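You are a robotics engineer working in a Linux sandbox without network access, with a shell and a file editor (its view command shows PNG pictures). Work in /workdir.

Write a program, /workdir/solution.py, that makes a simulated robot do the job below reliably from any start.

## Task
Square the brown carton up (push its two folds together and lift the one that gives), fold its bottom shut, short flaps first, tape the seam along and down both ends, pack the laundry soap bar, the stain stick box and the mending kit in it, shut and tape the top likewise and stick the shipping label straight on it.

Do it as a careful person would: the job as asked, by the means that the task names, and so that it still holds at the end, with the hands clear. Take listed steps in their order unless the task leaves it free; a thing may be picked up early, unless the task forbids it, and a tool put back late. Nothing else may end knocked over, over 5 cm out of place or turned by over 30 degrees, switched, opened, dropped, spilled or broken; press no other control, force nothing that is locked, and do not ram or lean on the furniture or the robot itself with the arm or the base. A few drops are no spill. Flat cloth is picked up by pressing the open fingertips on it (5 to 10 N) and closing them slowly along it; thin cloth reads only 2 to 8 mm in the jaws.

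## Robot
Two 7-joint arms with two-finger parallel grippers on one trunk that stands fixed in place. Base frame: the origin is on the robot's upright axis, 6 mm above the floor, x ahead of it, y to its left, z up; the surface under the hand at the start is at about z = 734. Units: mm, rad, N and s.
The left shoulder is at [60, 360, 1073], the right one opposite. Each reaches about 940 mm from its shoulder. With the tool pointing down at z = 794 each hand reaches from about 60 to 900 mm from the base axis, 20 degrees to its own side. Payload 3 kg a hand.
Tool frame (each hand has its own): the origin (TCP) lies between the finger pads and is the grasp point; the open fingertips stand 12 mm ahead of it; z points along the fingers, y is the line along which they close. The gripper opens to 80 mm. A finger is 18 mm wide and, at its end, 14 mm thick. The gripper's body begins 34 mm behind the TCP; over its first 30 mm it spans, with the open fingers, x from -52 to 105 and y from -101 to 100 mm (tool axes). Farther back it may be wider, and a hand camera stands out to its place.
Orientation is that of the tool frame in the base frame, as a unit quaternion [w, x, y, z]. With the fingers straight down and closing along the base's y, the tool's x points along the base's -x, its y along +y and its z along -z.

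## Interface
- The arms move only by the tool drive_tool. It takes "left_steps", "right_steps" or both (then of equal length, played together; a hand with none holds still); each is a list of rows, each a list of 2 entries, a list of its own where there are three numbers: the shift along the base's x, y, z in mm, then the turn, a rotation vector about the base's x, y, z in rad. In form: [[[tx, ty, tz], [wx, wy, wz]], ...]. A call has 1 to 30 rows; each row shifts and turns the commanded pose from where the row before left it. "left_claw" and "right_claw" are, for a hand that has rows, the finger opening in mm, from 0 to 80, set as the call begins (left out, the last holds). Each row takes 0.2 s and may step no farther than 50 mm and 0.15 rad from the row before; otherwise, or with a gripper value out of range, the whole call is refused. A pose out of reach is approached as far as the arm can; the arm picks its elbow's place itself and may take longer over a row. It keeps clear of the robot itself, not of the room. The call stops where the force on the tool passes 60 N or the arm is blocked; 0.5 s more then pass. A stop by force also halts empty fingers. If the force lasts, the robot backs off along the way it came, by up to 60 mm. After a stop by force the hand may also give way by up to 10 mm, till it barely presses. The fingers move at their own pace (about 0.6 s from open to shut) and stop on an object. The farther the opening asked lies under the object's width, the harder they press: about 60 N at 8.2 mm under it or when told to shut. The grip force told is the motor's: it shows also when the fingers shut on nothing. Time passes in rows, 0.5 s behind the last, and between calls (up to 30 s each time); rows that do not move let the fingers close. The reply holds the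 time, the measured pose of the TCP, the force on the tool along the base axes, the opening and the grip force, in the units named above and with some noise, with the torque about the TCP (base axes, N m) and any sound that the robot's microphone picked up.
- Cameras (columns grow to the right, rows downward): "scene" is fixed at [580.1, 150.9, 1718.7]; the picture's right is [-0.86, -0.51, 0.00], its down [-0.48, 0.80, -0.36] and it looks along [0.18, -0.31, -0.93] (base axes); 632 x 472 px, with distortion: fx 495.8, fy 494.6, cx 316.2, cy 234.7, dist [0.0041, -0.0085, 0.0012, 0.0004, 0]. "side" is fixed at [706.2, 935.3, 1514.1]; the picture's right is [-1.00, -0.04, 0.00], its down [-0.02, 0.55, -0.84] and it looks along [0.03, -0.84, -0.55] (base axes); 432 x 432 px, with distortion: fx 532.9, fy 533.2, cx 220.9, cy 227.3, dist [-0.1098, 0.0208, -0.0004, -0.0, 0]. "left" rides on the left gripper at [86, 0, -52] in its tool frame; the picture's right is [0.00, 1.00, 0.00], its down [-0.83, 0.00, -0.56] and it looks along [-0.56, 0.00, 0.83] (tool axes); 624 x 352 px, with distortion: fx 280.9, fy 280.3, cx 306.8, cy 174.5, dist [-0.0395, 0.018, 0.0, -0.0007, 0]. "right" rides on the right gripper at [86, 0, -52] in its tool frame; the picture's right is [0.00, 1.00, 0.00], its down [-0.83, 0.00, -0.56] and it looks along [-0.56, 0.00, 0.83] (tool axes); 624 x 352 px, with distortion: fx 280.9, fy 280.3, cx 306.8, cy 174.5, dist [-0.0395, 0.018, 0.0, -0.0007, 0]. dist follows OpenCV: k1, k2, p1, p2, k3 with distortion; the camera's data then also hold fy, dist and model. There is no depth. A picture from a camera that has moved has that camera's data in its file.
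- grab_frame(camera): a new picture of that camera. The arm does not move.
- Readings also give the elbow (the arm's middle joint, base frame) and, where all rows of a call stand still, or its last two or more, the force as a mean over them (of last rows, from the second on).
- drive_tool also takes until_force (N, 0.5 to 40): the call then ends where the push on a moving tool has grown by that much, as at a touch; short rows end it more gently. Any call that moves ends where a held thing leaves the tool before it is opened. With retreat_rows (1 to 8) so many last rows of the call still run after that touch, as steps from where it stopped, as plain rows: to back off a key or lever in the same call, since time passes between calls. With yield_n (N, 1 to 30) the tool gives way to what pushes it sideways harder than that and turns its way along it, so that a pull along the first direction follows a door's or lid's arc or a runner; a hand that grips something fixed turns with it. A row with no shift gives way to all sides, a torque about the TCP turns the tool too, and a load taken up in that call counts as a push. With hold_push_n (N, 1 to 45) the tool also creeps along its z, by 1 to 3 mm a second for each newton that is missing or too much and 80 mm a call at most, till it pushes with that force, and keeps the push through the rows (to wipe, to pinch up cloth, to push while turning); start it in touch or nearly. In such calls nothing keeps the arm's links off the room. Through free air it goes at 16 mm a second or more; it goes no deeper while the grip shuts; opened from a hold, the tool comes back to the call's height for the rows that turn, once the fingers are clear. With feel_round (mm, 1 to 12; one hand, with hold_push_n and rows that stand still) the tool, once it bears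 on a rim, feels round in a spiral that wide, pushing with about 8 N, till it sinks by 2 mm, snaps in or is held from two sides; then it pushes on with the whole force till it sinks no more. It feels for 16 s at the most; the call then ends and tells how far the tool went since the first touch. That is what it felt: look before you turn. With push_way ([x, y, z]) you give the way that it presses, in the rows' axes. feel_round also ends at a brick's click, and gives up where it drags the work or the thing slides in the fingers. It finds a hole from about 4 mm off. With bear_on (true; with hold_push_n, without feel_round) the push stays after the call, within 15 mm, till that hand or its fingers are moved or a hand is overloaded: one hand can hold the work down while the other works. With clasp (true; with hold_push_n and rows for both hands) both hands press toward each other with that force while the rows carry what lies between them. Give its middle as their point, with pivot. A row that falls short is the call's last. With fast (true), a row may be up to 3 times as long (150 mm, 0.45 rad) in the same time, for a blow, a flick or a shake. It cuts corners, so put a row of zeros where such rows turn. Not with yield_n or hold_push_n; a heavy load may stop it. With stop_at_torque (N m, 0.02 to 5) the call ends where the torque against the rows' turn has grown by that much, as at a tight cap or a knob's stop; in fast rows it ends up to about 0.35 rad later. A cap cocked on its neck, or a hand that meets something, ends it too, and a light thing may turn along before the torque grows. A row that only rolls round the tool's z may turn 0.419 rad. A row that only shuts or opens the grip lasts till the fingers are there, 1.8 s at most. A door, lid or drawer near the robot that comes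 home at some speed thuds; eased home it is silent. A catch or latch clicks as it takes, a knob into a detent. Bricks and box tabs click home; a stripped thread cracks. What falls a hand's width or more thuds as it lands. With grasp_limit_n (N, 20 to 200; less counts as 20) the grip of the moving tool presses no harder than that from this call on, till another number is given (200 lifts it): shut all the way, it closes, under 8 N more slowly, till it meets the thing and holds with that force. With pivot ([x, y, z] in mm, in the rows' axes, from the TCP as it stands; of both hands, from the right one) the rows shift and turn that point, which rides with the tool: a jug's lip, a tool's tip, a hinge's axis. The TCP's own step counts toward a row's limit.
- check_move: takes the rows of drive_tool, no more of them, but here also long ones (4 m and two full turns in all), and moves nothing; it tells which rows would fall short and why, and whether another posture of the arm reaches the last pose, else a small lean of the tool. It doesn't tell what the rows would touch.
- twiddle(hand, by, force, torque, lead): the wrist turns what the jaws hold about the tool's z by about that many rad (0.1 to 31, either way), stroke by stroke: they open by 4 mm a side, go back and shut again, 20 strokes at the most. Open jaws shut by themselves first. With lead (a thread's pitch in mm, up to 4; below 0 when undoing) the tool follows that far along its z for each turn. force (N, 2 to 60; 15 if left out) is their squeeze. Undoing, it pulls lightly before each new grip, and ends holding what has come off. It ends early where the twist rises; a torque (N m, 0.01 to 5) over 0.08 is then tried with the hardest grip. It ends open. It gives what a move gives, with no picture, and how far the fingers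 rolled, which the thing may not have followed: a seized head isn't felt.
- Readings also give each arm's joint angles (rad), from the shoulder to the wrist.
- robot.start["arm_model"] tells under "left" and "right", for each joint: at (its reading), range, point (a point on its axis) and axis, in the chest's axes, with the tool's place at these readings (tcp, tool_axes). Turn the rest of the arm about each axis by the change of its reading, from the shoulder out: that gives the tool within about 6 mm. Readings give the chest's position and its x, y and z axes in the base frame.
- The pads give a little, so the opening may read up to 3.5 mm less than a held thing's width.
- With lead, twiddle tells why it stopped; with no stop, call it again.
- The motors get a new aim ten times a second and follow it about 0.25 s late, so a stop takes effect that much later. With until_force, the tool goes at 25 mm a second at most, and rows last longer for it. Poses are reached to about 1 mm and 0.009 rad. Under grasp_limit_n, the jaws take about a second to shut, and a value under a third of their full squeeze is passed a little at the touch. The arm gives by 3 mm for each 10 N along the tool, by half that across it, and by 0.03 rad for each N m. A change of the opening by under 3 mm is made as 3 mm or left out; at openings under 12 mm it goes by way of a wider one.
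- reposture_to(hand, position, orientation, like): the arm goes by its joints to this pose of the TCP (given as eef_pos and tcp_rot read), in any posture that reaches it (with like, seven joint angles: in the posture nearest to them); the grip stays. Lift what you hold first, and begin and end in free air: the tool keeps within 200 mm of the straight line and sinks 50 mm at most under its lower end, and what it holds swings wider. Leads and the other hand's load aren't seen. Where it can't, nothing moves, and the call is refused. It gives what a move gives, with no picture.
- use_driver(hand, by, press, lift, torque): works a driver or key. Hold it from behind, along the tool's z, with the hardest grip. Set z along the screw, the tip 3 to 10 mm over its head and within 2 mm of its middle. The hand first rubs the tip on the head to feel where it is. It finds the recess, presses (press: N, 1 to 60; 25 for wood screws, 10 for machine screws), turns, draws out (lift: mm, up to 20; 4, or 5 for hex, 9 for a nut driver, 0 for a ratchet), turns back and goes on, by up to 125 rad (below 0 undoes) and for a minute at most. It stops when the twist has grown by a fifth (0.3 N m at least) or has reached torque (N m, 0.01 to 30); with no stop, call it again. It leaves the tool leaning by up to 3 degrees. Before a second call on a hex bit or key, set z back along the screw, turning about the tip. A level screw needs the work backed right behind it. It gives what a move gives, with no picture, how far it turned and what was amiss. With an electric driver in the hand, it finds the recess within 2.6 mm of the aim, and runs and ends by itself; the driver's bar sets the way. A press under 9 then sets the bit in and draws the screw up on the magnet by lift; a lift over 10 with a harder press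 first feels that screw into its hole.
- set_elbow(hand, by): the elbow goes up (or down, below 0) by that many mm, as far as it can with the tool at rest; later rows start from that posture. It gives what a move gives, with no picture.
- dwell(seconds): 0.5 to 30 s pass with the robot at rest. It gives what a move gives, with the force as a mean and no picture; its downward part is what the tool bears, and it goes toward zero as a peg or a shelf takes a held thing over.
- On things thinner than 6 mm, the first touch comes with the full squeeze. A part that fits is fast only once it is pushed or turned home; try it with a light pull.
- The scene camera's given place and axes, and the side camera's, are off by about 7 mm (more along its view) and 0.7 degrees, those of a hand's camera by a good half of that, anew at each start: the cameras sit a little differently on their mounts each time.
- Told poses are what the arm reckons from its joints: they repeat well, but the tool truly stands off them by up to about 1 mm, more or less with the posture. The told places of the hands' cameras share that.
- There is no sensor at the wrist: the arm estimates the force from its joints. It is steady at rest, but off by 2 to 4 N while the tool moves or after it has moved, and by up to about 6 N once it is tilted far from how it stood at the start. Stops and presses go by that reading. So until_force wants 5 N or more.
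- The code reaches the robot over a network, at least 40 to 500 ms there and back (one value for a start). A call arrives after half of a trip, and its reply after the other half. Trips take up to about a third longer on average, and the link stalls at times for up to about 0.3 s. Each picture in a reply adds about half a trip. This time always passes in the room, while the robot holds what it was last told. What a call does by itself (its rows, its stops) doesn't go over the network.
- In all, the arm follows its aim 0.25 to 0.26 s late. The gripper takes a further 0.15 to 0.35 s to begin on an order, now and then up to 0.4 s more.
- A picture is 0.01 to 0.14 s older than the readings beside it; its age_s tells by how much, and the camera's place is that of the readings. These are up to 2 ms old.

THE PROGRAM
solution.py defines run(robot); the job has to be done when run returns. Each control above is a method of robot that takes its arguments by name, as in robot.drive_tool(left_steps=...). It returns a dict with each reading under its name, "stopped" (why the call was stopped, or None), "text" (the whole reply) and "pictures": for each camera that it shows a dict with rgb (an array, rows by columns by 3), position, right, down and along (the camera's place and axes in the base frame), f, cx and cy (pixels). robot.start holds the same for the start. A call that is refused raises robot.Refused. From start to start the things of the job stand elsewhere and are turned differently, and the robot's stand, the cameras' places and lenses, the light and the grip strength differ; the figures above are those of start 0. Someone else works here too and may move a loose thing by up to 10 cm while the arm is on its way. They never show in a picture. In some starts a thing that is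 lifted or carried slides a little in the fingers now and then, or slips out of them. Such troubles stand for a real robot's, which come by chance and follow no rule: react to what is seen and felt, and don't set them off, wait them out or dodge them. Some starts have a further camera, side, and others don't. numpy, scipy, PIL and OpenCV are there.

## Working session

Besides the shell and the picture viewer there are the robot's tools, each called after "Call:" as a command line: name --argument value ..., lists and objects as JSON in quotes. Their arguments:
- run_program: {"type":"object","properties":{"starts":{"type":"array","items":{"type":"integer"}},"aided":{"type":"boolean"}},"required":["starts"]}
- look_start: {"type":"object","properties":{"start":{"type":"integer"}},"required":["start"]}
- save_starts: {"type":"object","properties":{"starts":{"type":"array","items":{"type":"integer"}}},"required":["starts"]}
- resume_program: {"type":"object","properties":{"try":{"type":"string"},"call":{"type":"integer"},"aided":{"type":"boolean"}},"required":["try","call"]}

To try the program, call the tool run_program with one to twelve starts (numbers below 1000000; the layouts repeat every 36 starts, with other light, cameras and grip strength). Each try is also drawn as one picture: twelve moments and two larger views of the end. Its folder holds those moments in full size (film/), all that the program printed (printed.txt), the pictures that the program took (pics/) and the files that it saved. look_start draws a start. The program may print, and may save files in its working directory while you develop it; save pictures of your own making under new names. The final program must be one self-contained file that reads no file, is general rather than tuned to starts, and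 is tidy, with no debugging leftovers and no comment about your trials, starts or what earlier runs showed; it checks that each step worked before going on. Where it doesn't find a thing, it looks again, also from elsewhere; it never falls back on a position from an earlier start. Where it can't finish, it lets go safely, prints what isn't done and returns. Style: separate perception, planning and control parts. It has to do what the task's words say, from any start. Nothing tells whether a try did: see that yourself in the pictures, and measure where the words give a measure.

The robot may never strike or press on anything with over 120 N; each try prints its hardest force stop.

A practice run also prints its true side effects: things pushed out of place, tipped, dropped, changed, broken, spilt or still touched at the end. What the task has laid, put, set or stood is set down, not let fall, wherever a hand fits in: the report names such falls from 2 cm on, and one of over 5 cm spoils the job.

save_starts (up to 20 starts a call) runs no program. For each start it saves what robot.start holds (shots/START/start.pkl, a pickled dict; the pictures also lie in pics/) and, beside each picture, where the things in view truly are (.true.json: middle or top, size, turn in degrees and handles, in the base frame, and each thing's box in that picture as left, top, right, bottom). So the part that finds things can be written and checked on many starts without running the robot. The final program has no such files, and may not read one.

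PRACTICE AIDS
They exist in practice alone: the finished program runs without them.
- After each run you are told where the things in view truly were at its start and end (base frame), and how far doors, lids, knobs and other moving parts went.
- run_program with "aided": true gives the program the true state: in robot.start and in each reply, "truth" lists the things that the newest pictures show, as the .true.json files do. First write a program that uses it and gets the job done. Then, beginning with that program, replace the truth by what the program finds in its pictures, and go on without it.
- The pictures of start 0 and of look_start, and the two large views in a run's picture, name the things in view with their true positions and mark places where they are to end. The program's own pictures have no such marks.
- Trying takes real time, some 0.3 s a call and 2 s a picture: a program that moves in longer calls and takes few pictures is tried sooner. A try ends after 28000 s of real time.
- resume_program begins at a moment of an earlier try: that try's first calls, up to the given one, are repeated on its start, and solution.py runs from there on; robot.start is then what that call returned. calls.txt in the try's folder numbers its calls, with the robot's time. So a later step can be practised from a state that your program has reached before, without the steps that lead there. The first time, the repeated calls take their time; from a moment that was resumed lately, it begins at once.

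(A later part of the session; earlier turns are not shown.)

```bash
cd /workdir && cat src/00_head.py && cat src/10_vision.py
```

```text
"""Erect a flat carton, tape its bottom, pack three goods, tape its top and label it.

Parts: measures, perception (hand cameras), planning (reach and clearance),
control (arm motion) and the job itself. Units are mm, N, s and rad; angles
in tables of poses are degrees.
"""
import contextlib
import itertools
import re
from collections import namedtuple

import cv2
import numpy as np
from scipy.optimize import least_squares
from scipy.spatial.transform import Rotation

X, Y, Z = np.eye(3)
HANDS = ("left", "right")
SIDE = {"left": 1, "right": -1}
rad = np.radians


class Failure(Exception):
    """A step of the job cannot be done."""


def vec(*values):
    return np.array(values, float)


def unit(v):
    return np.asarray(v, float) / max(np.linalg.norm(v), 1e-9)


def turn(rotvec):
    return cv2.Rodrigues(np.asarray(rotvec, float))[0]


def rotvec(matrix):
    return Rotation.from_matrix(matrix).as_rotvec()


def wrap(angle, period=2 * np.pi):
    return (angle + period / 2) % period - period / 2


def axes(z, x):
    """The rotation with that z axis whose x axis is nearest to x."""
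    z = unit(z)
    x = unit(x - z * np.dot(x, z))
    return np.c_[x, np.cross(z, x), z]


class Pose:
    """A place p and a rotation R; calling it maps local points to its parent's frame."""

    def __init__(self, p, R=np.eye(3)):
        self.p, self.R = np.asarray(p, float), R

    def __call__(self, *point):
        return self.p + np.asarray(point[0] if len(point) == 1 else point, float) @ self.R.T

    def __matmul__(self, other):
        return Pose(self(other.p), self.R @ other.R)

    def __add__(self, shift):
        return Pose(self.p + shift, self.R)

    def local(self, point):
        return (np.asarray(point, float) - self.p) @ self.R

    def inverse(self):
        return Pose(-self.p @ self.R, self.R.T)

    def toward(self, other, part):
        return Pose(self.p + part * (other.p - self.p), turn(part * rotvec(other.R @ self.R.T)) @ self.R)

    @property
    def yaw(self):
        return np.arctan2(self.R[1, 0], self.R[0, 0])


def flat(x, y, z, yaw):
    return Pose((x, y, z), turn(Z * yaw))


def block(x, y, z):
    """The corners of the box with those three ranges."""
    return np.array(list(itertools.product(x, y, z)), float)


def drum(x, y, radius, heights):
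    angles = np.linspace(0, 2 * np.pi, 28, endpoint=False)
    return np.array([(x + radius * np.cos(a), y + radius * np.sin(a), z) for a in angles for z in heights])


# ----------------------------------------------------------------------------
# Measures of the hand and of the things
# ----------------------------------------------------------------------------

DOWN = axes(-Z, -X)
FINGERTIP = 12
CAMERA = Pose((86, 0, -52), np.c_[Y, unit((-.8275, 0, -.5615)), unit((-.5615, 0, .8275))])

CARTON, GUN, LABEL, BOARD = "carton", "tape gun", "shipping label", "instruction board"
SOAP, STICK, KIT = "laundry soap bar", "stain stick box", "mending kit"
GOODS = {STICK: vec(100, 36, 36), SOAP: vec(95, 50, 34), KIT: vec(85, 52, 28)}

# The standing carton's frame lies on the table under its middle, x along the seam.
HALF_LONG, HALF_WIDE, OPEN_HEIGHT, SHUT_HEIGHT, FLAP = 124, 89, 189, 105.5, 85
# The flat carton's frame lies under the middle of its lower long wall, y toward the left fold.
LEFT_FOLD, RIGHT_FOLD, HALF_TUBE = 120, -290, 136.5

# The gun's frame lies on the table under its middle, x toward its head.
GUN_GRASP, GUN_ROLLER, GUN_HUB = vec(-40, -18, 29), vec(141, -50, 29), vec(39, 9, 54)

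# The label's frame lies on the table under its middle, x from its free end to the feeder.
LABEL_LONG, LABEL_WIDE, FEEDER_HEIGHT = 114, 76, 75


# ----------------------------------------------------------------------------
# Perception: pictures, colours, and models fitted to outlines
# ----------------------------------------------------------------------------

TABLE_CHROMA = vec(-.11, -.25)
# For each colour, its range of hues and its least saturation.
HUES = {"table": (68, 146, .09), "brown": (8, 42, .30), "amber": (36, 42, .6), "yellow": (42, 64, .33),
        "mint": (120, 197, .14), "teal": (138, 197, .25), "blue": (198, 245, .28), "purple": (255, 330, .15)}
EVIDENCE = {
    "anything": (1, {}),
    "card": (-.6, {"table": -1, "yellow": .3, "brown": 1}),
    "blue": (-1, {"blue": 1}),
    "roll": (-.3, {"table": -1, "brown": 1, "blue": .3}),
    "label": (-1, {"white": 1}),
    "feeder": (.3, {"table": -1, "brown": -1, "yellow": -1, "dark": 1}),
    SOAP: (-.4, {"table": -1, "pale": .5, "brown": -.05, "amber": .7, "purple": -1, "teal": -1, "yellow": 1}),
    STICK: (-.2, {"table": -1, "pale": .5, "brown": -1, "yellow": -1, "purple": -1, "mint": .5, "teal": 1}),
    KIT: (-.2, {"table": -1, "pale": .5, "brown": -1, "yellow": -1, "teal": -1, "purple": 1}),
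}

Fit = namedtuple("Fit", "values support count")


class Part(namedtuple("Part", "stuff corners one_sided", defaults=(False,))):
    """A convex piece of a model. A one-sided one is flat, and shows from where its corners run anticlockwise."""

    def moved(self, pose):
        return self._replace(corners=pose(self.corners))

    def faces(self, view):
        a, b, c = self.corners[:3]
        return not self.one_sided or np.cross(b - a, c - b) @ (view.told.p - a) > 0


def table_chroma(rgb):
    """The logarithms of the table's red and blue over its green, which tell the colour cast; or None."""
    small = cv2.resize(rgb, None, fx=.125, fy=.125, interpolation=cv2.INTER_AREA).reshape(-1, 3) / 255 + .02
    lit = small[(small[:, 1] > .2) & (small[:, 1] < .98)]
    chroma = np.log(lit[:, [0, 2]] / lit[:, 1:2])
    table = chroma[np.argsort(chroma @ (2, 1))[:len(small) // 5]]
    for _ in range(3):
        if len(table) < .08 * len(small):
            return None
        table = chroma[np.linalg.norm(chroma - np.median(table, 0), axis=1) < .09]
    return np.median(table, 0)


class View:
    """A picture of a hand camera; mount is that camera's shared error estimate."""

    def __init__(self, picture, mount, gap, chroma):
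        self.raw = picture["rgb"].astype(np.float32) / 255
        self.told = Pose(picture["position"], np.c_[picture["right"], picture["down"], picture["along"]])
        self.focal = vec(picture["f"], picture.get("fy", picture["f"]))
        self.centre = vec(picture["cx"], picture["cy"])
        self.dist = vec(*picture.get("dist", [0] * 5))
        self.mount = mount
        red, blue = np.exp(TABLE_CHROMA - chroma)
        self.rgb = cv2.GaussianBlur(self.raw * np.float32([red, 1, blue]), (0, 0), .8)
        self.seen = self._beside_fingers(gap)
        self.colours = self._classify()
        self._evidence = {}

    def _beside_fingers(self, gap):
        seen = np.ones(self.raw.shape[:2], np.uint8)
        for side in (1, -1):
            finger = np.r_[block((-15, 15), (-7, 21), [18]), block((-16, 16), (-6, 36), [-40])] + Y * gap / 2
            outline = self._to_pixels(CAMERA.local(finger * (1, side, 1)))
            cv2.fillConvexPoly(seen, cv2.convexHull(outline.astype(np.int32)), 0)
        return seen > 0

    def _classify(self):
        hue, saturation, value = cv2.split(cv2.cvtColor(self.rgb, cv2.COLOR_RGB2HSV))
        found = {name: (hue >= low) & (hue < high) & (saturation > least) & (value > .07)
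                 for name, (low, high, least) in HUES.items()}
        level = np.median(value[found["table"]]) if found["table"].any() else .6
        found["lit table"] = found["table"] & (value > .55 * level) & (saturation > .14)
        found["dark"] = ~found["table"] & (value < .35 * level)
        found["pale"] = (saturation < .33) & (value > np.where(found["table"], 1.35, .9) * level)
        white = (saturation < .22) & (value > np.where(found["table"], 1.3, .95) * level)
        found["white"] = cv2.morphologyEx(white.astype(np.uint8), cv2.MORPH_CLOSE, np.ones((3, 3))) > 0
        return {name: mask & self.seen for name, mask in found.items()}

    def evidence(self, stuff):
        """For each pixel, from -1 to 1, how much it looks like that stuff."""
        if stuff not in self._evidence:
            other, weights = EVIDENCE[stuff]
            image = np.float32(other) * self.seen
            for colour, weight in weights.items():
                image[self.colours[colour]] = weight
            self._evidence[stuff] = image
        return self._evidence[stuff]

    @property
    def camera(self):
        return self.told @ Pose(self.mount[:3], turn(self.mount[3:]))

    def _to_pixels(self, points):
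        x, y = np.clip(points[:, :2] / np.maximum(points[:, 2:], 1), -3, 3).T
        k1, k2, p1, p2, k3 = self.dist
        r = np.minimum(x * x + y * y, 2.2)
        gain = 1 + r * (k1 + r * (k2 + r * k3))
        bent = np.c_[x * gain + 2 * p1 * x * y + p2 * (r + 2 * x * x), y * gain + 2 * p2 * x * y + p1 * (r + 2 * y * y)]
        return bent * self.focal + self.centre

    def project(self, points):
        points = np.asarray(points, float)
        return self._to_pixels(self.camera.local(points.reshape(-1, 3))).reshape(*points.shape[:-1], 2)

    def on_level(self, pixel, z):
        """The point at height z that shows at that pixel."""
        matrix = np.r_[np.c_[np.diag(self.focal), self.centre], [Z]]
        x, y = cv2.undistortPoints(np.float64([[pixel]]), matrix, self.dist).ravel()
        origin, ray = self.camera.p, self.camera.R @ (x, y, 1)
        return origin + ray * (z - origin[2]) / min(ray[2], -1e-3)

    def at(self, image, points):
        return sample(image, self.project(points))

    def blobs(self, colour, z, most=3):
        """Where the largest patches of a colour lie, if they are at height z."""
        mask = cv2.morphologyEx(self.colours[colour].astype(np.uint8), cv2.MORPH_OPEN, np.ones((3, 3)))
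        _, _, stats, middles = cv2.connectedComponentsWithStats(cv2.dilate(mask, np.ones((5, 5))))
        order = 1 + np.argsort(-stats[1:, cv2.CC_STAT_AREA])[:most]
        return [self.on_level(middles[k], z) for k in order if stats[k, cv2.CC_STAT_AREA] > 90]


def sample(image, pixels):
    spots = np.float32(pixels).reshape(-1, pixels.shape[-2], 2)
    found = cv2.remap(np.float32(image), spots, None, cv2.INTER_LINEAR)
    return found.reshape(pixels.shape[:-1] + image.shape[2:])


def coverage(parts, views):
    """The evidence inside the parts' silhouettes, summed over the views."""
    total = 0.
    for view, stuff in itertools.product(views, {part.stuff for part in parts}):
        image = view.evidence(stuff)
        outlines = [view.project(part.corners) for part in parts if part.stuff == stuff and part.faces(view)]
        low = np.clip(np.vstack(outlines).min(0), 0, image.shape[::-1]).astype(int)
        high = np.clip(np.vstack(outlines).max(0) + 1, 0, image.shape[::-1]).astype(int)
        window = image[low[1]:high[1], low[0]:high[0]]
        if window.size:
            mask = np.zeros(window.shape, np.uint8)
            for outline in outlines:
                cv2.fillConvexPoly(mask, cv2.convexHull(np.int32(8 * (outline - low))), 1, shift=3)
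            total += cv2.mean(window, mask)[0] * cv2.countNonZero(mask)
    return total


def search(model, guesses, steps, views):
    """The model's values that cover the most evidence, climbing from the best guesses."""
    def score(values):
        return coverage(model(values), views)

    def climb(values):
        best = score(values)
        for scale in (1, .5, .25):
            moves = [sign * scale * move for move in np.diag(steps) if move.any() for sign in (1, -1)]
            for _ in range(20):
                scores = [score(values + move) for move in moves]
                if max(scores) <= best:
                    break
                values, best = values + moves[int(np.argmax(scores))], max(scores)
        return values

    return max(map(climb, sorted(np.array(guesses, float), key=score, reverse=True)[:4]), key=score)


def silhouette(parts, view):
    """Points along the outline: their weights on the corners, pixels, outward normals and stuffs."""
    pixels = [view.project(part.corners) for part in parts]
    hulls = [cv2.convexHull(np.float32(p), returnPoints=False).ravel() for p in pixels]
    corners = np.vstack([part.corners for part in parts])
    pick = np.split(np.eye(len(corners)), np.cumsum([len(p) for p in pixels])[:-1])
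    weights, ways, stuffs = [], [], []
    covered = {part.stuff: np.zeros(view.seen.shape, np.uint8) for part in parts}
    for part, spots, hull, rows in zip(parts, pixels, hulls, pick):
        if not part.faces(view):
            continue
        first = len(weights)
        for a, b in zip(hull, np.roll(hull, -1)):
            count = int(np.clip(np.linalg.norm(spots[b] - spots[a]) / 5, 1, 60))
            for t in (np.arange(count) + .5) / count:
                weights.append((1 - t) * rows[a] + t * rows[b])
                ways.append(unit(part.corners[b] - part.corners[a]))
                stuffs.append(part.stuff)
        outline = view.project(np.array(weights[first:]) @ corners)
        cv2.fillPoly(covered[part.stuff], [np.int32(8 * outline)], 1, shift=3)
    weights, stuffs = np.array(weights), np.array(stuffs)
    spots = view.project(weights @ corners)
    normals = (view.project(weights @ corners + ways) - spots) @ [[0, -1], [1, 0]]
    normals /= np.linalg.norm(normals, axis=1, keepdims=True) + 1e-9
    keep = sample(view.seen, spots[:, None] + vec(-4, 4)[:, None] * normals[:, None]).min(1) > .99
    for stuff, mask in covered.items():
        keep &= (stuffs != stuff) | (sample(mask, spots + 2.5 * normals) < .01)
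    return weights[keep], spots[keep], normals[keep], stuffs[keep]


def find_edges(view, spots, normals, stuffs, reach):
    """Where the stuff ends along each normal, and whether it does so within reach pixels."""
    offsets = np.arange(-reach - 3.5, reach + 4)
    lines = spots[:, None] + offsets[:, None] * normals[:, None]
    profiles = np.zeros(lines.shape[:2])
    for stuff in set(stuffs):
        profiles[stuffs == stuff] = sample(view.evidence(stuff), lines[stuffs == stuff])
    drops = np.lib.stride_tricks.sliding_window_view(profiles, 8, 1) @ vec(1, 1, 1, 1, -1, -1, -1, -1) / 4
    places = np.arange(-reach, reach + 1)
    best = np.argmax(drops - .2 * np.abs(places) / reach, 1)
    rough = spots + places[best, None] * normals
    colours = sample(view.raw, rough[:, None] + np.linspace(-2.5, 2.5, 21)[:, None] * normals[:, None])
    change = colours[:, :1] - colours[:, -1:]
    inside = np.sum((colours - colours[:, -1:]) * change, 2) / (np.sum(change ** 2, 2) + 1e-6)
    fine = 5.25 * (np.clip(inside, 0, 1).mean(1) - .5)
    return rough + fine[:, None] * normals, drops[np.arange(len(best)), best] > .7


def fit(model, values, spreads, views, reaches=(9, 5, 3)):
    """Fits the model's outline to the edges seen; spreads say how well the values are known."""
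    prior = values = np.array(values, float)
    for reach in reaches:
        matches, total = [], 0
        for view in views:
            weights, spots, normals, stuffs = silhouette(model(values), view)
< truncated lines 345-407 >
...-LABEL_WIDE / 2, LABEL_WIDE / 2), [0]))
FEEDER_PARTS = [Part("label", LABEL_PART.corners + Z * FEEDER_HEIGHT),
                Part("feeder", block((-33, 85), (-60, 60), (0, FEEDER_HEIGHT)))]
PARTS = {CARTON: flat_carton_parts(), GUN: GUN_PARTS, LABEL: FEEDER_PARTS, **{name: good_parts(name) for name in GOODS}}


def lying(down, parts):
    """How a thing rests on the table with that direction of its own pointing down, and its parts as they then lie."""
    rotation = axes(-down, Z if down[0] == 1 else X).T
    lie = Pose(-Z * min((part.corners @ rotation[2]).min() for part in parts), rotation)
    return lie, [part.moved(lie) for part in parts]


# The ways in which a thing may lie after a fall; the gun on one of three edges, or upside down.
FALLEN = {SOAP: [lying(Y, PARTS[SOAP]), lying(X, PARTS[SOAP])],
          KIT: [lying(Y, PARTS[KIT]), lying(X, PARTS[KIT])],
          STICK: [lying(X, PARTS[STICK])],
          GUN: [lying(turn(Z * rad(edge)) @ X, GUN_PARTS + GUN_UNDERSIDE[2:]) for edge in (111, -97, 38)]
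          + [lying(vec(-.06, 0, 1), GUN_UNDERSIDE)]}


def locate(parts, guesses, views, table, step=8., least=.45):
    """The pose on the table at which the parts match the views, or None."""
    def model(values):
        return placed(parts, values, table)

    if not len(guesses):
        return None
    size = np.ptp(np.vstack([part.corners for part in parts]), axis=0).max()
    rough = search(model, guesses, (step, step, 2 * step / size), views)
    found = fit(model, rough, vec(15, 15, .2), views)
    if found.support < least or found.count < 14 or filled(model(found.values), views) < .15:
        return None
    return flat(found.values[0], found.values[1], table, found.values[2])


def guesses_at(points, anchor, yaws):
    """Poses at which a thing's point anchor lies at one of the points."""
    return [(*(point - turn(Z * yaw) @ anchor)[:2], yaw) for point in points for yaw in rad(yaws)]


def find_flat_carton(views, table):
    middles = [point for view in views for point in view.blobs("brown", table + 10, 2)]
    guesses = guesses_at(middles, Y * (LEFT_FOLD + RIGHT_FOLD) / 2, np.arange(-45, 46, 15))
    return locate(flat_carton_parts(), guesses, views, table, 20.)


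# How a thing is looked for: its colours with their heights, the point of it that shows them, and its possible turns.
CLUES = {SOAP: ({"yellow": 20}, 0 * X, range(0, 180, 20)),
         STICK: ({"teal": 20}, 0 * X, range(0, 180, 20)),
         KIT: ({"purple": 20}, 0 * X, range(0, 180, 20)),
         GUN: ({"blue": GUN_HUB[2]}, GUN_HUB, range(-180, 180, 6)),
         LABEL: ({"white": FEEDER_HEIGHT, "dark": 45}, 0 * X, range(-60, 61, 15))}


def sightings(views, colour, z, possible):
    """The possible places, at height z, of each view's largest patches of a colour."""
    return [point for view in views for point in list(filter(possible, view.blobs(colour, z, 10)))[:3]]


def find(name, views, table, possible):
    """The pose of a thing lying as usual on the table at a possible place, or None."""
    if name == CARTON:
        return find_flat_carton(views, table)
    colours, anchor, yaws = CLUES[name]
    points = [point for colour, height in colours.items()
              for point in sightings(views, colour, table + height, possible)]
    return locate(PARTS[name], guesses_at(points, anchor, yaws), views, table, least=.35 if name == GUN else .45)


def find_fallen(name, views, table, possible):
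    """The pose of a thing that may lie on any face, or None. Its own colour gives the place, all parts the face."""
    colour, = CLUES[name][0]
    found = []
    for lie, parts in [(Pose(0 * X), PARTS[name])] + FALLEN[name]:
        def climb(points, yaws):
            guesses = guesses_at(points, middle, yaws)
            return search(lambda values: placed(coloured, values, table), guesses, (8, 8, .1), views)

        coloured, middle = [part for part in parts if part.stuff == parts[0].stuff], parts[0].corners.mean(0)
        if points := sightings(views, colour, table + middle[2], possible):
            x, y, yaw = climb(points, range(0, 360, 10))
            for end in (0, 180) if name == GUN else [0]:
                rough = climb([flat(x, y, table, yaw)(middle)], [np.degrees(yaw) + end])
                values, support, count = fit(lambda values: placed(parts, values, table), rough, vec(8, 8, .1), views)
                score = support + .5 * filled(placed(coloured, values, table), views) + .05 * (parts is PARTS[name])
                if score > .55 and count > 14:
                    found.append((score, coverage(placed(parts, values, table), views),
                                  flat(*values[:2], table, values[2]) @ lie))
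    most = max([1] + [covered for _, covered, _ in found])
    return max(found, key=lambda entry: entry[0] + entry[1] / most, default=[None])[-1]


def ground_map(views, colour, points):
    """The share of the views seeing each point that show the colour there."""
    seeing = sum(view.at(view.seen, points) for view in views)
    return sum(view.at(view.colours[colour], points) for view in views) / np.maximum(seeing, 1)


def ground_grid(table):
    return np.stack(np.meshgrid(np.arange(250, 1300, 4.), np.arange(-900, 700, 4.), [table]), -1)[:, :, 0]


def front_edge(points):
    """The middle of the line, about across the robot's view, that most points are on; x leads away from the robot."""
    def members(angle):
        depth = points[:, :2] @ (cos(angle), sin(angle))
        near = np.abs(depth[:, None] - depth) < 7
        return near[np.argmax(near.sum(1))]

    line = points[max(map(members, range(-40, 41)), key=np.sum)]
    return flat(*line.mean(0), -np.arctan(np.polyfit(line[:, 1], line[:, 0], 1)[0]))


def find_table_top(views, table):
    """The corners of the table's top as far as it is seen, or None."""
    grid = ground_grid(table)
    top = cv2.morphologyEx(np.uint8(ground_map(views, "lit table", grid) > .3), cv2.MORPH_OPEN, np.ones((9, 9)))
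    _, pieces, stats, _ = cv2.connectedComponentsWithStats(top)
    top = (stats[:, cv2.CC_STAT_AREA] > 2500)[pieces] & (top > 0)
    if not top.any():
        return None
    points, edge = grid[top], front_edge(grid[top & (top.cumsum(1) == 1)])
    return cv2.boxPoints(cv2.minAreaRect(np.float32(points[edge.local(points)[:, 0] > -8, :2])))


def find_board(views, table):
    """The middle of the foot of the instruction board, x toward its back, or None."""
    grid = ground_grid(table)[::2]
    top = ground_map(views, "lit table", grid)
    white = ground_map(views, "white", grid) + ground_map(views, "pale", grid) > .5

    def run(mask, first, last):
        return np.all([np.roll(mask, -k, 1) for k in range(first, last)], 0)

    points = grid[run(top > .3, -8, -3) & run(~white, -1, 0) & run(white, 0, 2) & run(top < .45, 2, 30)]
    return front_edge(points) if len(points) >= 15 else None


def in_sight(name, pose, views):
    corners = pose(np.vstack([part.corners for part in PARTS[name]]))
    return any(view.at(view.seen, corners).mean() > .6 for view in views)


def track(name, pose, views):
    """The thing's exact pose if it still lies about where it was, else None."""
    found = fit(lambda values: placed(PARTS[name], values, pose.p[2]), (*pose.p[:2], pose.yaw), vec(3, 3, .05), views)
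    return flat(*found.values[:2], pose.p[2], found.values[2]) if found.support > .6 and found.count > 20 else None


def filled(parts, views):
    """The mean evidence inside the parts' silhouettes, from -1 to 1."""
    return coverage(parts, views) / max(coverage([part._replace(stuff="anything") for part in parts], views), 1)


def close_up(name, pose, view, lifted):
    """The likeliest pose of a good between the fingers, near the expected one, and how well it is filled."""
    def moved(values):
        return pose @ Pose(values[:3], turn(values[3:]))

    def model(values):
        return [part.moved(moved(values)) for part in PARTS[name]]

    guesses = [(0, 0, -15 * np.sin(sag), 0, sag, 0) for sag in (0, .25, .5)[:3 if lifted else 1]]
    values = search(model, guesses, (3, 1, 2, 0, .08, 0) if lifted else (2, 2, 1, 0, 0, .04), [view])
    return moved(values), filled(model(values), [view])


def held_label(root, views):
    """How a held label is shifted and turned from root, where its drooping body should begin; None if unseen."""
    def model(values):
        body = root @ flat(values[0], values[1], 0, values[2]) @ Pose(0 * X, turn(Y * values[3]))
        return [Part("label", body(block((0, LABEL_WIDE), (-LABEL_WIDE / 2, LABEL_WIDE / 2), [0])))]

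    found = fit(model, (0, 0, 0, .25), vec(3, 3, .1, .1), views, (14, 9, 5, 3))
    return flat(*found.values[:2], 0, found.values[2]) if filled(model(found.values), views) > 0 else None


def laid_label(views, carton):
    """The label's pose on the shut carton, or None."""
    guesses = [(*carton(x, y, 0)[:2], carton.yaw) for x in (-30, 0, 30) for y in (-44, 0, 44)]
    return locate([LABEL_PART], guesses, views, carton.p[2] + SHUT_HEIGHT, least=.4)


def calibrate(views, mounts, carton, table, height_doubt):
    """Fits the cameras' mounts, in place, so that all views agree on the flat carton; gives its pose."""
    def model(values):
        for mount, error in zip(mounts, values[4:].reshape(-1, 6)):
            mount[:] = error
        return placed(PARTS[CARTON], values, values[3])

    spreads = np.r_[15, 15, .1, height_doubt, np.tile((3, 3, 4, .006, .006, .006), len(mounts))]
    start = np.r_[carton.p[:2], carton.yaw, table, np.zeros(6 * len(mounts))]
    values = fit(model, start, spreads, views, (16, 9, 5, 3)).values
    model(values)
    return flat(values[0], values[1], values[3], values[2])


def fit_tube(views, pose):
    """The opened carton's pose and the angle of its end walls in degrees, or None."""
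    def model(values):
        return placed(tube_parts(values[3]), values, pose.p[2])

    guesses = [(*pose(0, y, 0)[:2], pose.yaw, angle) for y in (-40, 0, 40) for angle in rad(np.arange(10, 131, 10))]
    found = fit(model, search(model, guesses, (10, 10, .05, .08), views), vec(15, 15, .1, .2), views)
    if found.support < .5:
        return None
    return flat(*found.values[:2], pose.p[2], found.values[2]), np.degrees(found.values[3])


Standing = namedtuple("Standing", "pose skew long_flaps")


def fit_standing(views, pose, height, long_flaps, short_flaps):
    """The standing carton's pose, how far it is out of square and its long flaps' angles; or None."""
    def model(values):
        return placed(standing_parts(height, values[3], values[4:6], values[6:]), values, pose.p[2])

    flaps = rad([*long_flaps, *short_flaps])
    guess = np.r_[pose.p[:2], wrap(pose.yaw - rad(50), np.pi) + rad(50), 0, flaps]
    rough = search(model, [guess], np.r_[10, 10, .06, 0, .15 * (flaps > 0)], views)
    found = fit(model, rough, np.r_[15, 15, .1, .05, np.full(len(flaps), .1)], views)
    if found.support < .5:
        return None
    return Standing(flat(*found.values[:2], pose.p[2], found.values[2]), np.degrees(found.values[3]),
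                    np.degrees(found.values[4:6]))


def short_flap_angle(views, pose, height, side):
    """The angle in degrees at which a folded short flap's free edge stands out against the carton's dark inside."""
    def contrast(angle, view, brightness):
        flap = pose @ Pose((side * 122, 0, height - 6), turn(-Y * side * rad(angle)))
        edge, inner = (view.project(flap(np.linspace((0, -75, radius), (0, 75, radius), 31)))
                       for radius in (FLAP, FLAP - 10))
        normal = unit((edge[-1] - edge[0]) @ [[0, -1], [1, 0]])
        normal *= 2.5 * np.sign(normal @ (inner[15] - edge[15]))
        return np.mean(sample(brightness, edge + normal) - sample(brightness, edge - normal))

    images = [np.log(view.rgb[..., 0] + .05) for view in views]
    return max(range(30, 126), key=lambda angle: sum(contrast(angle, *pair) for pair in zip(views, images)))


def tape_cover(views, carton, height):
    """The shares of the seam, and of each end that a view faces, whose tint differs from the card beside them."""
    def stands_out(view, grid):
        colours = np.log(view.at(view.rgb, grid) + .02)
        orange = colours[..., 0] - colours[..., 2]
        gain = np.median(orange[:, abs(across) < 20], 1) - np.median(orange[:, abs(across) > 20], 1)
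        return (np.abs(gain) > .15) & (view.at(view.seen, grid).min(1) > .99)

    def sightings_of(normal, first, last):
        grid = carton(np.linspace(first, last, 24)[:, None] + across[:, None] * Y)
        return [stands_out(view, grid) for view in views if unit(carton.local(view.camera.p) - first) @ normal > .3]

    across = np.r_[-62:-40:3, -12:13:3, 41:63:3]
    lines = [(Z, (-115, 0, height), (115, 0, height))] + [
        (end * X, (end * HALF_LONG, 0, height - 12), (end * HALF_LONG, 0, height - 34)) for end in (-1, 1)]
    return [np.any(seen, 0).mean() for line in lines if (seen := sightings_of(*line))]


def morph(image, operation, width):
    return cv2.morphologyEx(np.float32(image), operation, cv2.getStructuringElement(cv2.MORPH_ELLIPSE, (width, width)))


def patches(mask, grid):
    """The grid's points in each solid patch of the mask, the largest patch first."""
    count, labels = cv2.connectedComponents(np.uint8(morph(morph(mask, cv2.MORPH_CLOSE, 7), cv2.MORPH_OPEN, 9)))
    return sorted((grid[labels == label] for label in range(1, count)), key=len, reverse=True)


def seen_in_carton(name, view, carton):
    """Where a view into the open carton shows that good: points 2 mm apart, in the carton's frame.

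    The boxes differ from the card by their hue, which pales under glare; the soap differs by being a sharply bright
    patch of its own shape.
    """
    def shaped_like_soap(points):
        short, long = sorted(cv2.minAreaRect(np.float32(points[:, :2]))[1])
        return 26 < short < 60 and 56 < long < 110 and 4 * len(points) > .85 * short * long

    grid = np.stack(np.meshgrid(np.arange(-120, 121, 2.), np.arange(-90, 91, 2.), [42]), -1)[:, :, 0]
    red, green, blue = np.moveaxis(np.log(view.at(view.rgb, carton(grid)) + .03), -1, 0)
    tints = {STICK: green - red, KIT: np.minimum(blue, red + .3) - green}
    if name == SOAP:
        warm = (morph(np.maximum(*tints.values()) > .1, cv2.MORPH_CLOSE, 15) == 0) & (grid[..., 1] < 56)
        found = [patch for level in np.median(red) + np.arange(.55, 1.5, .05)
                 for patch in patches(warm & (red > level), grid) if shaped_like_soap(patch)]
        found = [patch for patch in found if np.linalg.norm(found[-1].mean(0) - patch.mean(0)) < 8][:-3]
    else:
        pale = (tints[name] > -.04) & (tints[name] == np.maximum(*tints.values()))
        found = [patch[:, :3] for patch in patches(pale, np.dstack([grid, tints[name]]))
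                 if len(patch) > 250 and np.sum(patch[:, 3] > .06) > 30]
    return found[0] if found else grid[0, :0]
```

```bash
cd /workdir && sed -n 1,125p src/40_job.py && echo ...... && sed -n 255,400p src/40_job.py
```

```text
# ----------------------------------------------------------------------------
# The job
# ----------------------------------------------------------------------------

def needed(plan, what):
    if plan is None:
        raise Failure(f"no way was found to {what}")
    return plan


def both(frame, pose_of, stations):
    return {hand: [frame @ pose_of(hand, station) for station in stations] for hand in HANDS}


class Job:
    def __init__(self, robot):
        self.scene = Scene()
        self.planner = Planner(robot.start, self.scene)
        self.arms = Arms(robot, self.planner)
        self.eyes = Eyes(robot, self.arms)
        self.gun_home = None
        self.packer = None
        self.inside = None

    @property
    def carton(self):
        return self.scene.poses[CARTON]

    def steps(self):
        return [("find the things", self.eyes.survey),
                ("square the carton up", self.square_up),
                ("stand it bottom up", self.stand_up),
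                ("fold the bottom's short flaps", lambda: self.fold_short_flaps(OPEN_HEIGHT)),
                ("fold the bottom's long flaps", lambda: self.fold_long_flaps(OPEN_HEIGHT)),
                ("tape the bottom", lambda: self.tape(OPEN_HEIGHT)),
                ("turn the carton over", self.turn_over),
                ("pack the goods", self.pack),
                ("fold the top's short flaps", lambda: self.fold_short_flaps(SHUT_HEIGHT)),
                ("fold the top's long flaps", lambda: self.fold_long_flaps(SHUT_HEIGHT)),
                ("tape the top", lambda: self.tape(SHUT_HEIGHT)),
                ("stick the label on", self.stick_label),
                ("put the tape gun back", self.return_gun)]

    # Sliding things along the table

    def drag(self, name, plan):
        """Pushes or draws a thing to the place that the plan has chosen."""
        (goal, force), (stroke,) = needed(plan, f"shift the {name}")
        arms, hand, start = self.arms, stroke.hand, stroke.poses[0]
        arms.travel(stroke, above=50)
        with contextlib.suppress(Stopped):
            landed = arms.go(hand, start + 3 * Z, step=5, rest=2, until_force=8)
            if arms.press(hand, force, 16) if force else not landed:
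                arms.go(hand, stroke.poses[-1] + (arms.aim[hand].p - start.p), step=10, twist=.06)
                self.scene.poses[name] = goal
        arms.shift([hand], 70 * Z, step=20)

    def lay_flat(self, name):
        """Lays a thing that has fallen on its usual face again."""
        for _ in range(10):
            upright = self.scene.poses[name].R[2, 2]
            if upright > .5:
                return
            if name != GUN:
                stroke, = needed(self.planner.toppling(name), f"push the {name} over").strokes
                self.arms.travel(stroke, above=70)
                self.arms.go(stroke.hand, *stroke.poses, stroke.poses[-1] + 70 * Z, step=12)
            elif upright > -.5:
                self.right_gun(needed(self.planner.gun_righting(), "take the fallen tape gun"))
            elif plan := self.planner.gun_flipping():
                self.flip_gun(plan)
            else:
                self.drag(GUN, self.planner.dragging_gun())
            self.eyes.seek(name)
        raise Failure(f"the {name} could not be laid flat")

    def make_room(self):
        """Shifts the flat carton, and what else is in the way, till the hands fit beside its folds."""
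        by_edges = False
        for _ in range(14):
            if plan := self.planner.squaring([0 * X]):
                return plan
            in_the_way, strokes, moves = self.planner.making_room(by_edges)
            for name in in_the_way:
                if name == GUN:
                    self.move_gun(needed(self.planner.gun_aside(strokes), "lay the tape gun aside").option)
                else:
                    self.drag(name, self.planner.dragging_aside(name, strokes))
                    self.eyes.seek(name)
            start = self.carton.p
            for move in [] if in_the_way else moves:
                self.drag(CARTON, move)
            goal = self.carton.p
            self.look_over_flat_carton()
            by_edges |= not in_the_way and np.linalg.norm(self.carton.p - goal) > .6 * np.linalg.norm(start - goal)
        raise Failure("no room could be made beside the carton's folds")

    def look_over_flat_carton(self):
        views = [view for hand, y in zip(HANDS, (130, -270))
                 for view in self.eyes.look(self.carton(0, y, 0), {hand: (0, -25 * SIDE[hand])}, 66, 360)]
        self.eyes.update(views, CARTON, GUN, *GOODS)

    # Squaring

    def square_up(self):
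        for _ in range(5):
            plan = self.make_room()
            self.arms.travel(*plan.strokes[1:3], above=110)
            if not self.eyes.update([self.eyes.snap(hand) for hand in HANDS], CARTON, GUN, *GOODS):
                self.open_out(*plan.option[1:])
                return self.set_creases(plan.option[1])
        raise Failure("the things round the carton do not stay put")

    def open_out(self, x, slide):
        """Pushes the folds together and lifts the right one till the walls stand upright."""
        def folds(angles, off=0.):
            return both(self.carton, lambda hand, angle: raising(x, angle, slide, off)[hand], angles)

        self.arms.move({hand: [way[0] + 12 * Z] for hand, way in folds([2], 16).items()}, step=12)
        self.arms.move(folds([2], 16), step=4)
        self.arms.move(folds([2]), step=3)
        angles = np.linspace(4, 80, 30)
        for _ in range(3):
......
        self.arms.move(flaps(np.linspace(38, 97, 9)), rest=2)
        self.arms.wait(15)
        self.arms.move(flaps(range(85, 9, -15)))
        self.arms.shift(HANDS, 60 * Z, step=25)
        if min(self.eyes.measure_standing(height, (50, 50))[0].long_flaps) < 30:
            raise Failure("the long flaps do not stay folded")

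    # Tape

    def free_gun(self):
        """Draws the gun into the open if it cannot be gripped where it lies; gives the plan of the grip."""
        for _ in range(4):
            self.lay_flat(GUN)
            if plan := self.planner.gun_grip():
                return plan
            self.drag(GUN, self.planner.dragging_gun())
            self.eyes.seek(GUN)
        raise Failure("the tape gun cannot be reached")

    def grip_gun(self):
        """Grips the gun by its handle; gives the hand's pose in the gun's frame."""
        for _ in range(5):
            plan = self.free_gun()
            self.arms.travel(plan.strokes[0])
            if self.eyes.update([self.eyes.snap("right")], GUN):
                self.gun_home = None
                continue
            grip = self.scene.poses[GUN] @ plan.option
            self.arms.go("right", grip + 45 * Z, grip, step=12)
            self.arms.jaws("right", 0)
            if 16 < self.arms.gap("right") < 28:
                self.gun_home = self.gun_home or self.scene.poses[GUN]
                return plan.option
            self.arms.jaws("right", 56)
            self.arms.shift(["right"], 90 * Z, step=20)
        raise Failure("the tape gun could not be gripped")

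    def put_gun(self, place, hold):
        """Lays the gun down; tells whether it was in the fingers till then."""
        with self.arms.carrying():
            if self.arms.holds("right"):
                self.arms.set_down(Stroke("right", [place @ hold], 56, carried(GUN_BALLS, hold.inverse())), GUN)
                self.scene.poses[GUN] = place
                return True
        self.scene.poses[GUN] = flat(*self.arms.pose("right").p[:2], self.scene.table, place.yaw)
        return False

    def move_gun(self, place):
        hold = self.grip_gun()
        with self.arms.carrying():
            self.arms.shift(["right"], 90 * Z, step=20)
        if not self.put_gun(place, hold):
            self.eyes.seek(GUN)
            self.free_gun()

    def right_gun(self, plan):
        """Pinches the gun that stands on an edge, slides it into the open and tips it onto its plate."""
        arms, (pinch, slide) = self.arms, plan.strokes
        arms.travel(pinch._replace(poses=pinch.poses + slide.poses))
        if not arms.go("right", pinch.poses[-1], step=5, until_force=10):
            arms.jaws("right", 0)
            with contextlib.suppress(FellShort), arms.carrying():
                arms.go("right", *slide.poses, step=12, twist=.06)
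                self.scene.poses[GUN] = plan.option
            arms.jaws("right", 80)
        arms.go("right", arms.aim["right"] @ Pose(-70 * Z), step=8)

    def flip_gun(self, plan):
        """Lifts the gun by its handle's end, so lightly that it swings down, and lays it on its other side."""
        arms, (raising_way, laying_way) = self.arms, gun_flip(self.scene.poses[GUN], *plan.option)
        arms.travel(plan.strokes[1], above=70)
        if not arms.go("right", raising_way[0], step=5, until_force=10):
            arms.jaws("right", 0, limit=20)
            with arms.carrying():
                arms.go("right", *raising_way, step=18)
                hanging = Stroke("right", laying_way, 22, HANGING_GUN_BALLS)
                arms.travel(hanging, without=[GUN], twist=.09, open_jaws=False)
                arms.go("right", *laying_way, step=12, twist=.06)
            arms.jaws("right", 56)
            self.scene.poses[GUN] = plan.option[0]
        arms.shift(["right"], 70 * Z, step=20)

    def tape(self, height):
        place = self.scene.poses[GUN]
        for _ in range(8):
            self.hold_flaps_shut(height)
            try:
                hold = self.grip_gun()
                with contextlib.suppress(Failure), self.arms.carrying():
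                    self.run_tape(height, hold)
                laid = self.put_gun(place if height == OPEN_HEIGHT else self.gun_home, hold)
            finally:
                self.arms.shift(["left"], 90 * Z, step=15)
                self.scene.set_carton(self.carton, (2 * HALF_LONG, 2 * HALF_WIDE, height + 60))
            if not laid:
                self.eyes.seek(GUN)
                self.free_gun()
            if self.eyes.taped(height):
                return
        raise Failure("the tape does not cover the seam and both ends")

    def return_gun(self):
        for _ in range(7):
            if rows_between(self.scene.poses[GUN], self.gun_home, 20, .2) < 1:
                return
            self.move_gun(self.gun_home)
        raise Failure("the tape gun is not back in its place")

    def hold_flaps_shut(self, height):
        arms, top = self.arms, self.carton + Z * height
        arms.travel(Stroke("left", [top @ straddling(0), top @ steadying("left", 0)]), above=95)
        arms.swing_elbow("left")
        arms.go("left", top @ straddling(10), step=10)
        arms.go("left", top @ straddling(-12), step=4, rest=2)
        self.scene.set_carton(self.carton, (2 * HALF_LONG, 2 * HALF_WIDE, height))

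    def run_tape(self, height, hold):
        """Rolls the gun up the far end, along the seam and down the near end, feeling for each face, and cuts.

        Pressing on an end turns the handle between weak fingers, so the hand twists ahead till the tape is heard to
        take or the roller is felt to bear.
        """
        arms, top, gap = self.arms, self.carton + Z * height, self.arms.gap("right")

        def roll(stations, lift=0., twist=0., step=4):
            way = [top @ (gun_at(*station) + lift * Z) @ twisted(hold, twist) for station in stations]
            arms.go("right", *way, step=step, twist=.05, rest=2)
            return arms.force("right") @ top.R

        def check_running():
            if "rip" not in (sounds := arms.sounds()) or "snap" in sounds:
                raise Failure("the tape did not run along the seam")

        def roll_on_end(stations, sense, free, lift=0.):
            enough = 5 if "rip" in arms.sounds() else 7.5
            for twist in TAPE_TWISTS:
                if sense * (free - roll(stations[:1], lift, sense * twist))[0] > enough or "rip" in arms.sounds():
                    return roll(stations, lift, sense * min(1.4 * twist + .5, twist + 5))
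            raise Failure("the tape does not take")

        arms.shift(["right"], 90 * Z, step=20)
        arms.swing_elbow("right")
        arms.travel(self.planner.tape_stroke(self.carton, height, hold), without=[GUN], twist=.11, open_jaws=False)
        arms.swing_elbow("right")
        free = roll(TAPE_APPROACH, step=25)
        arms.sounds()
```

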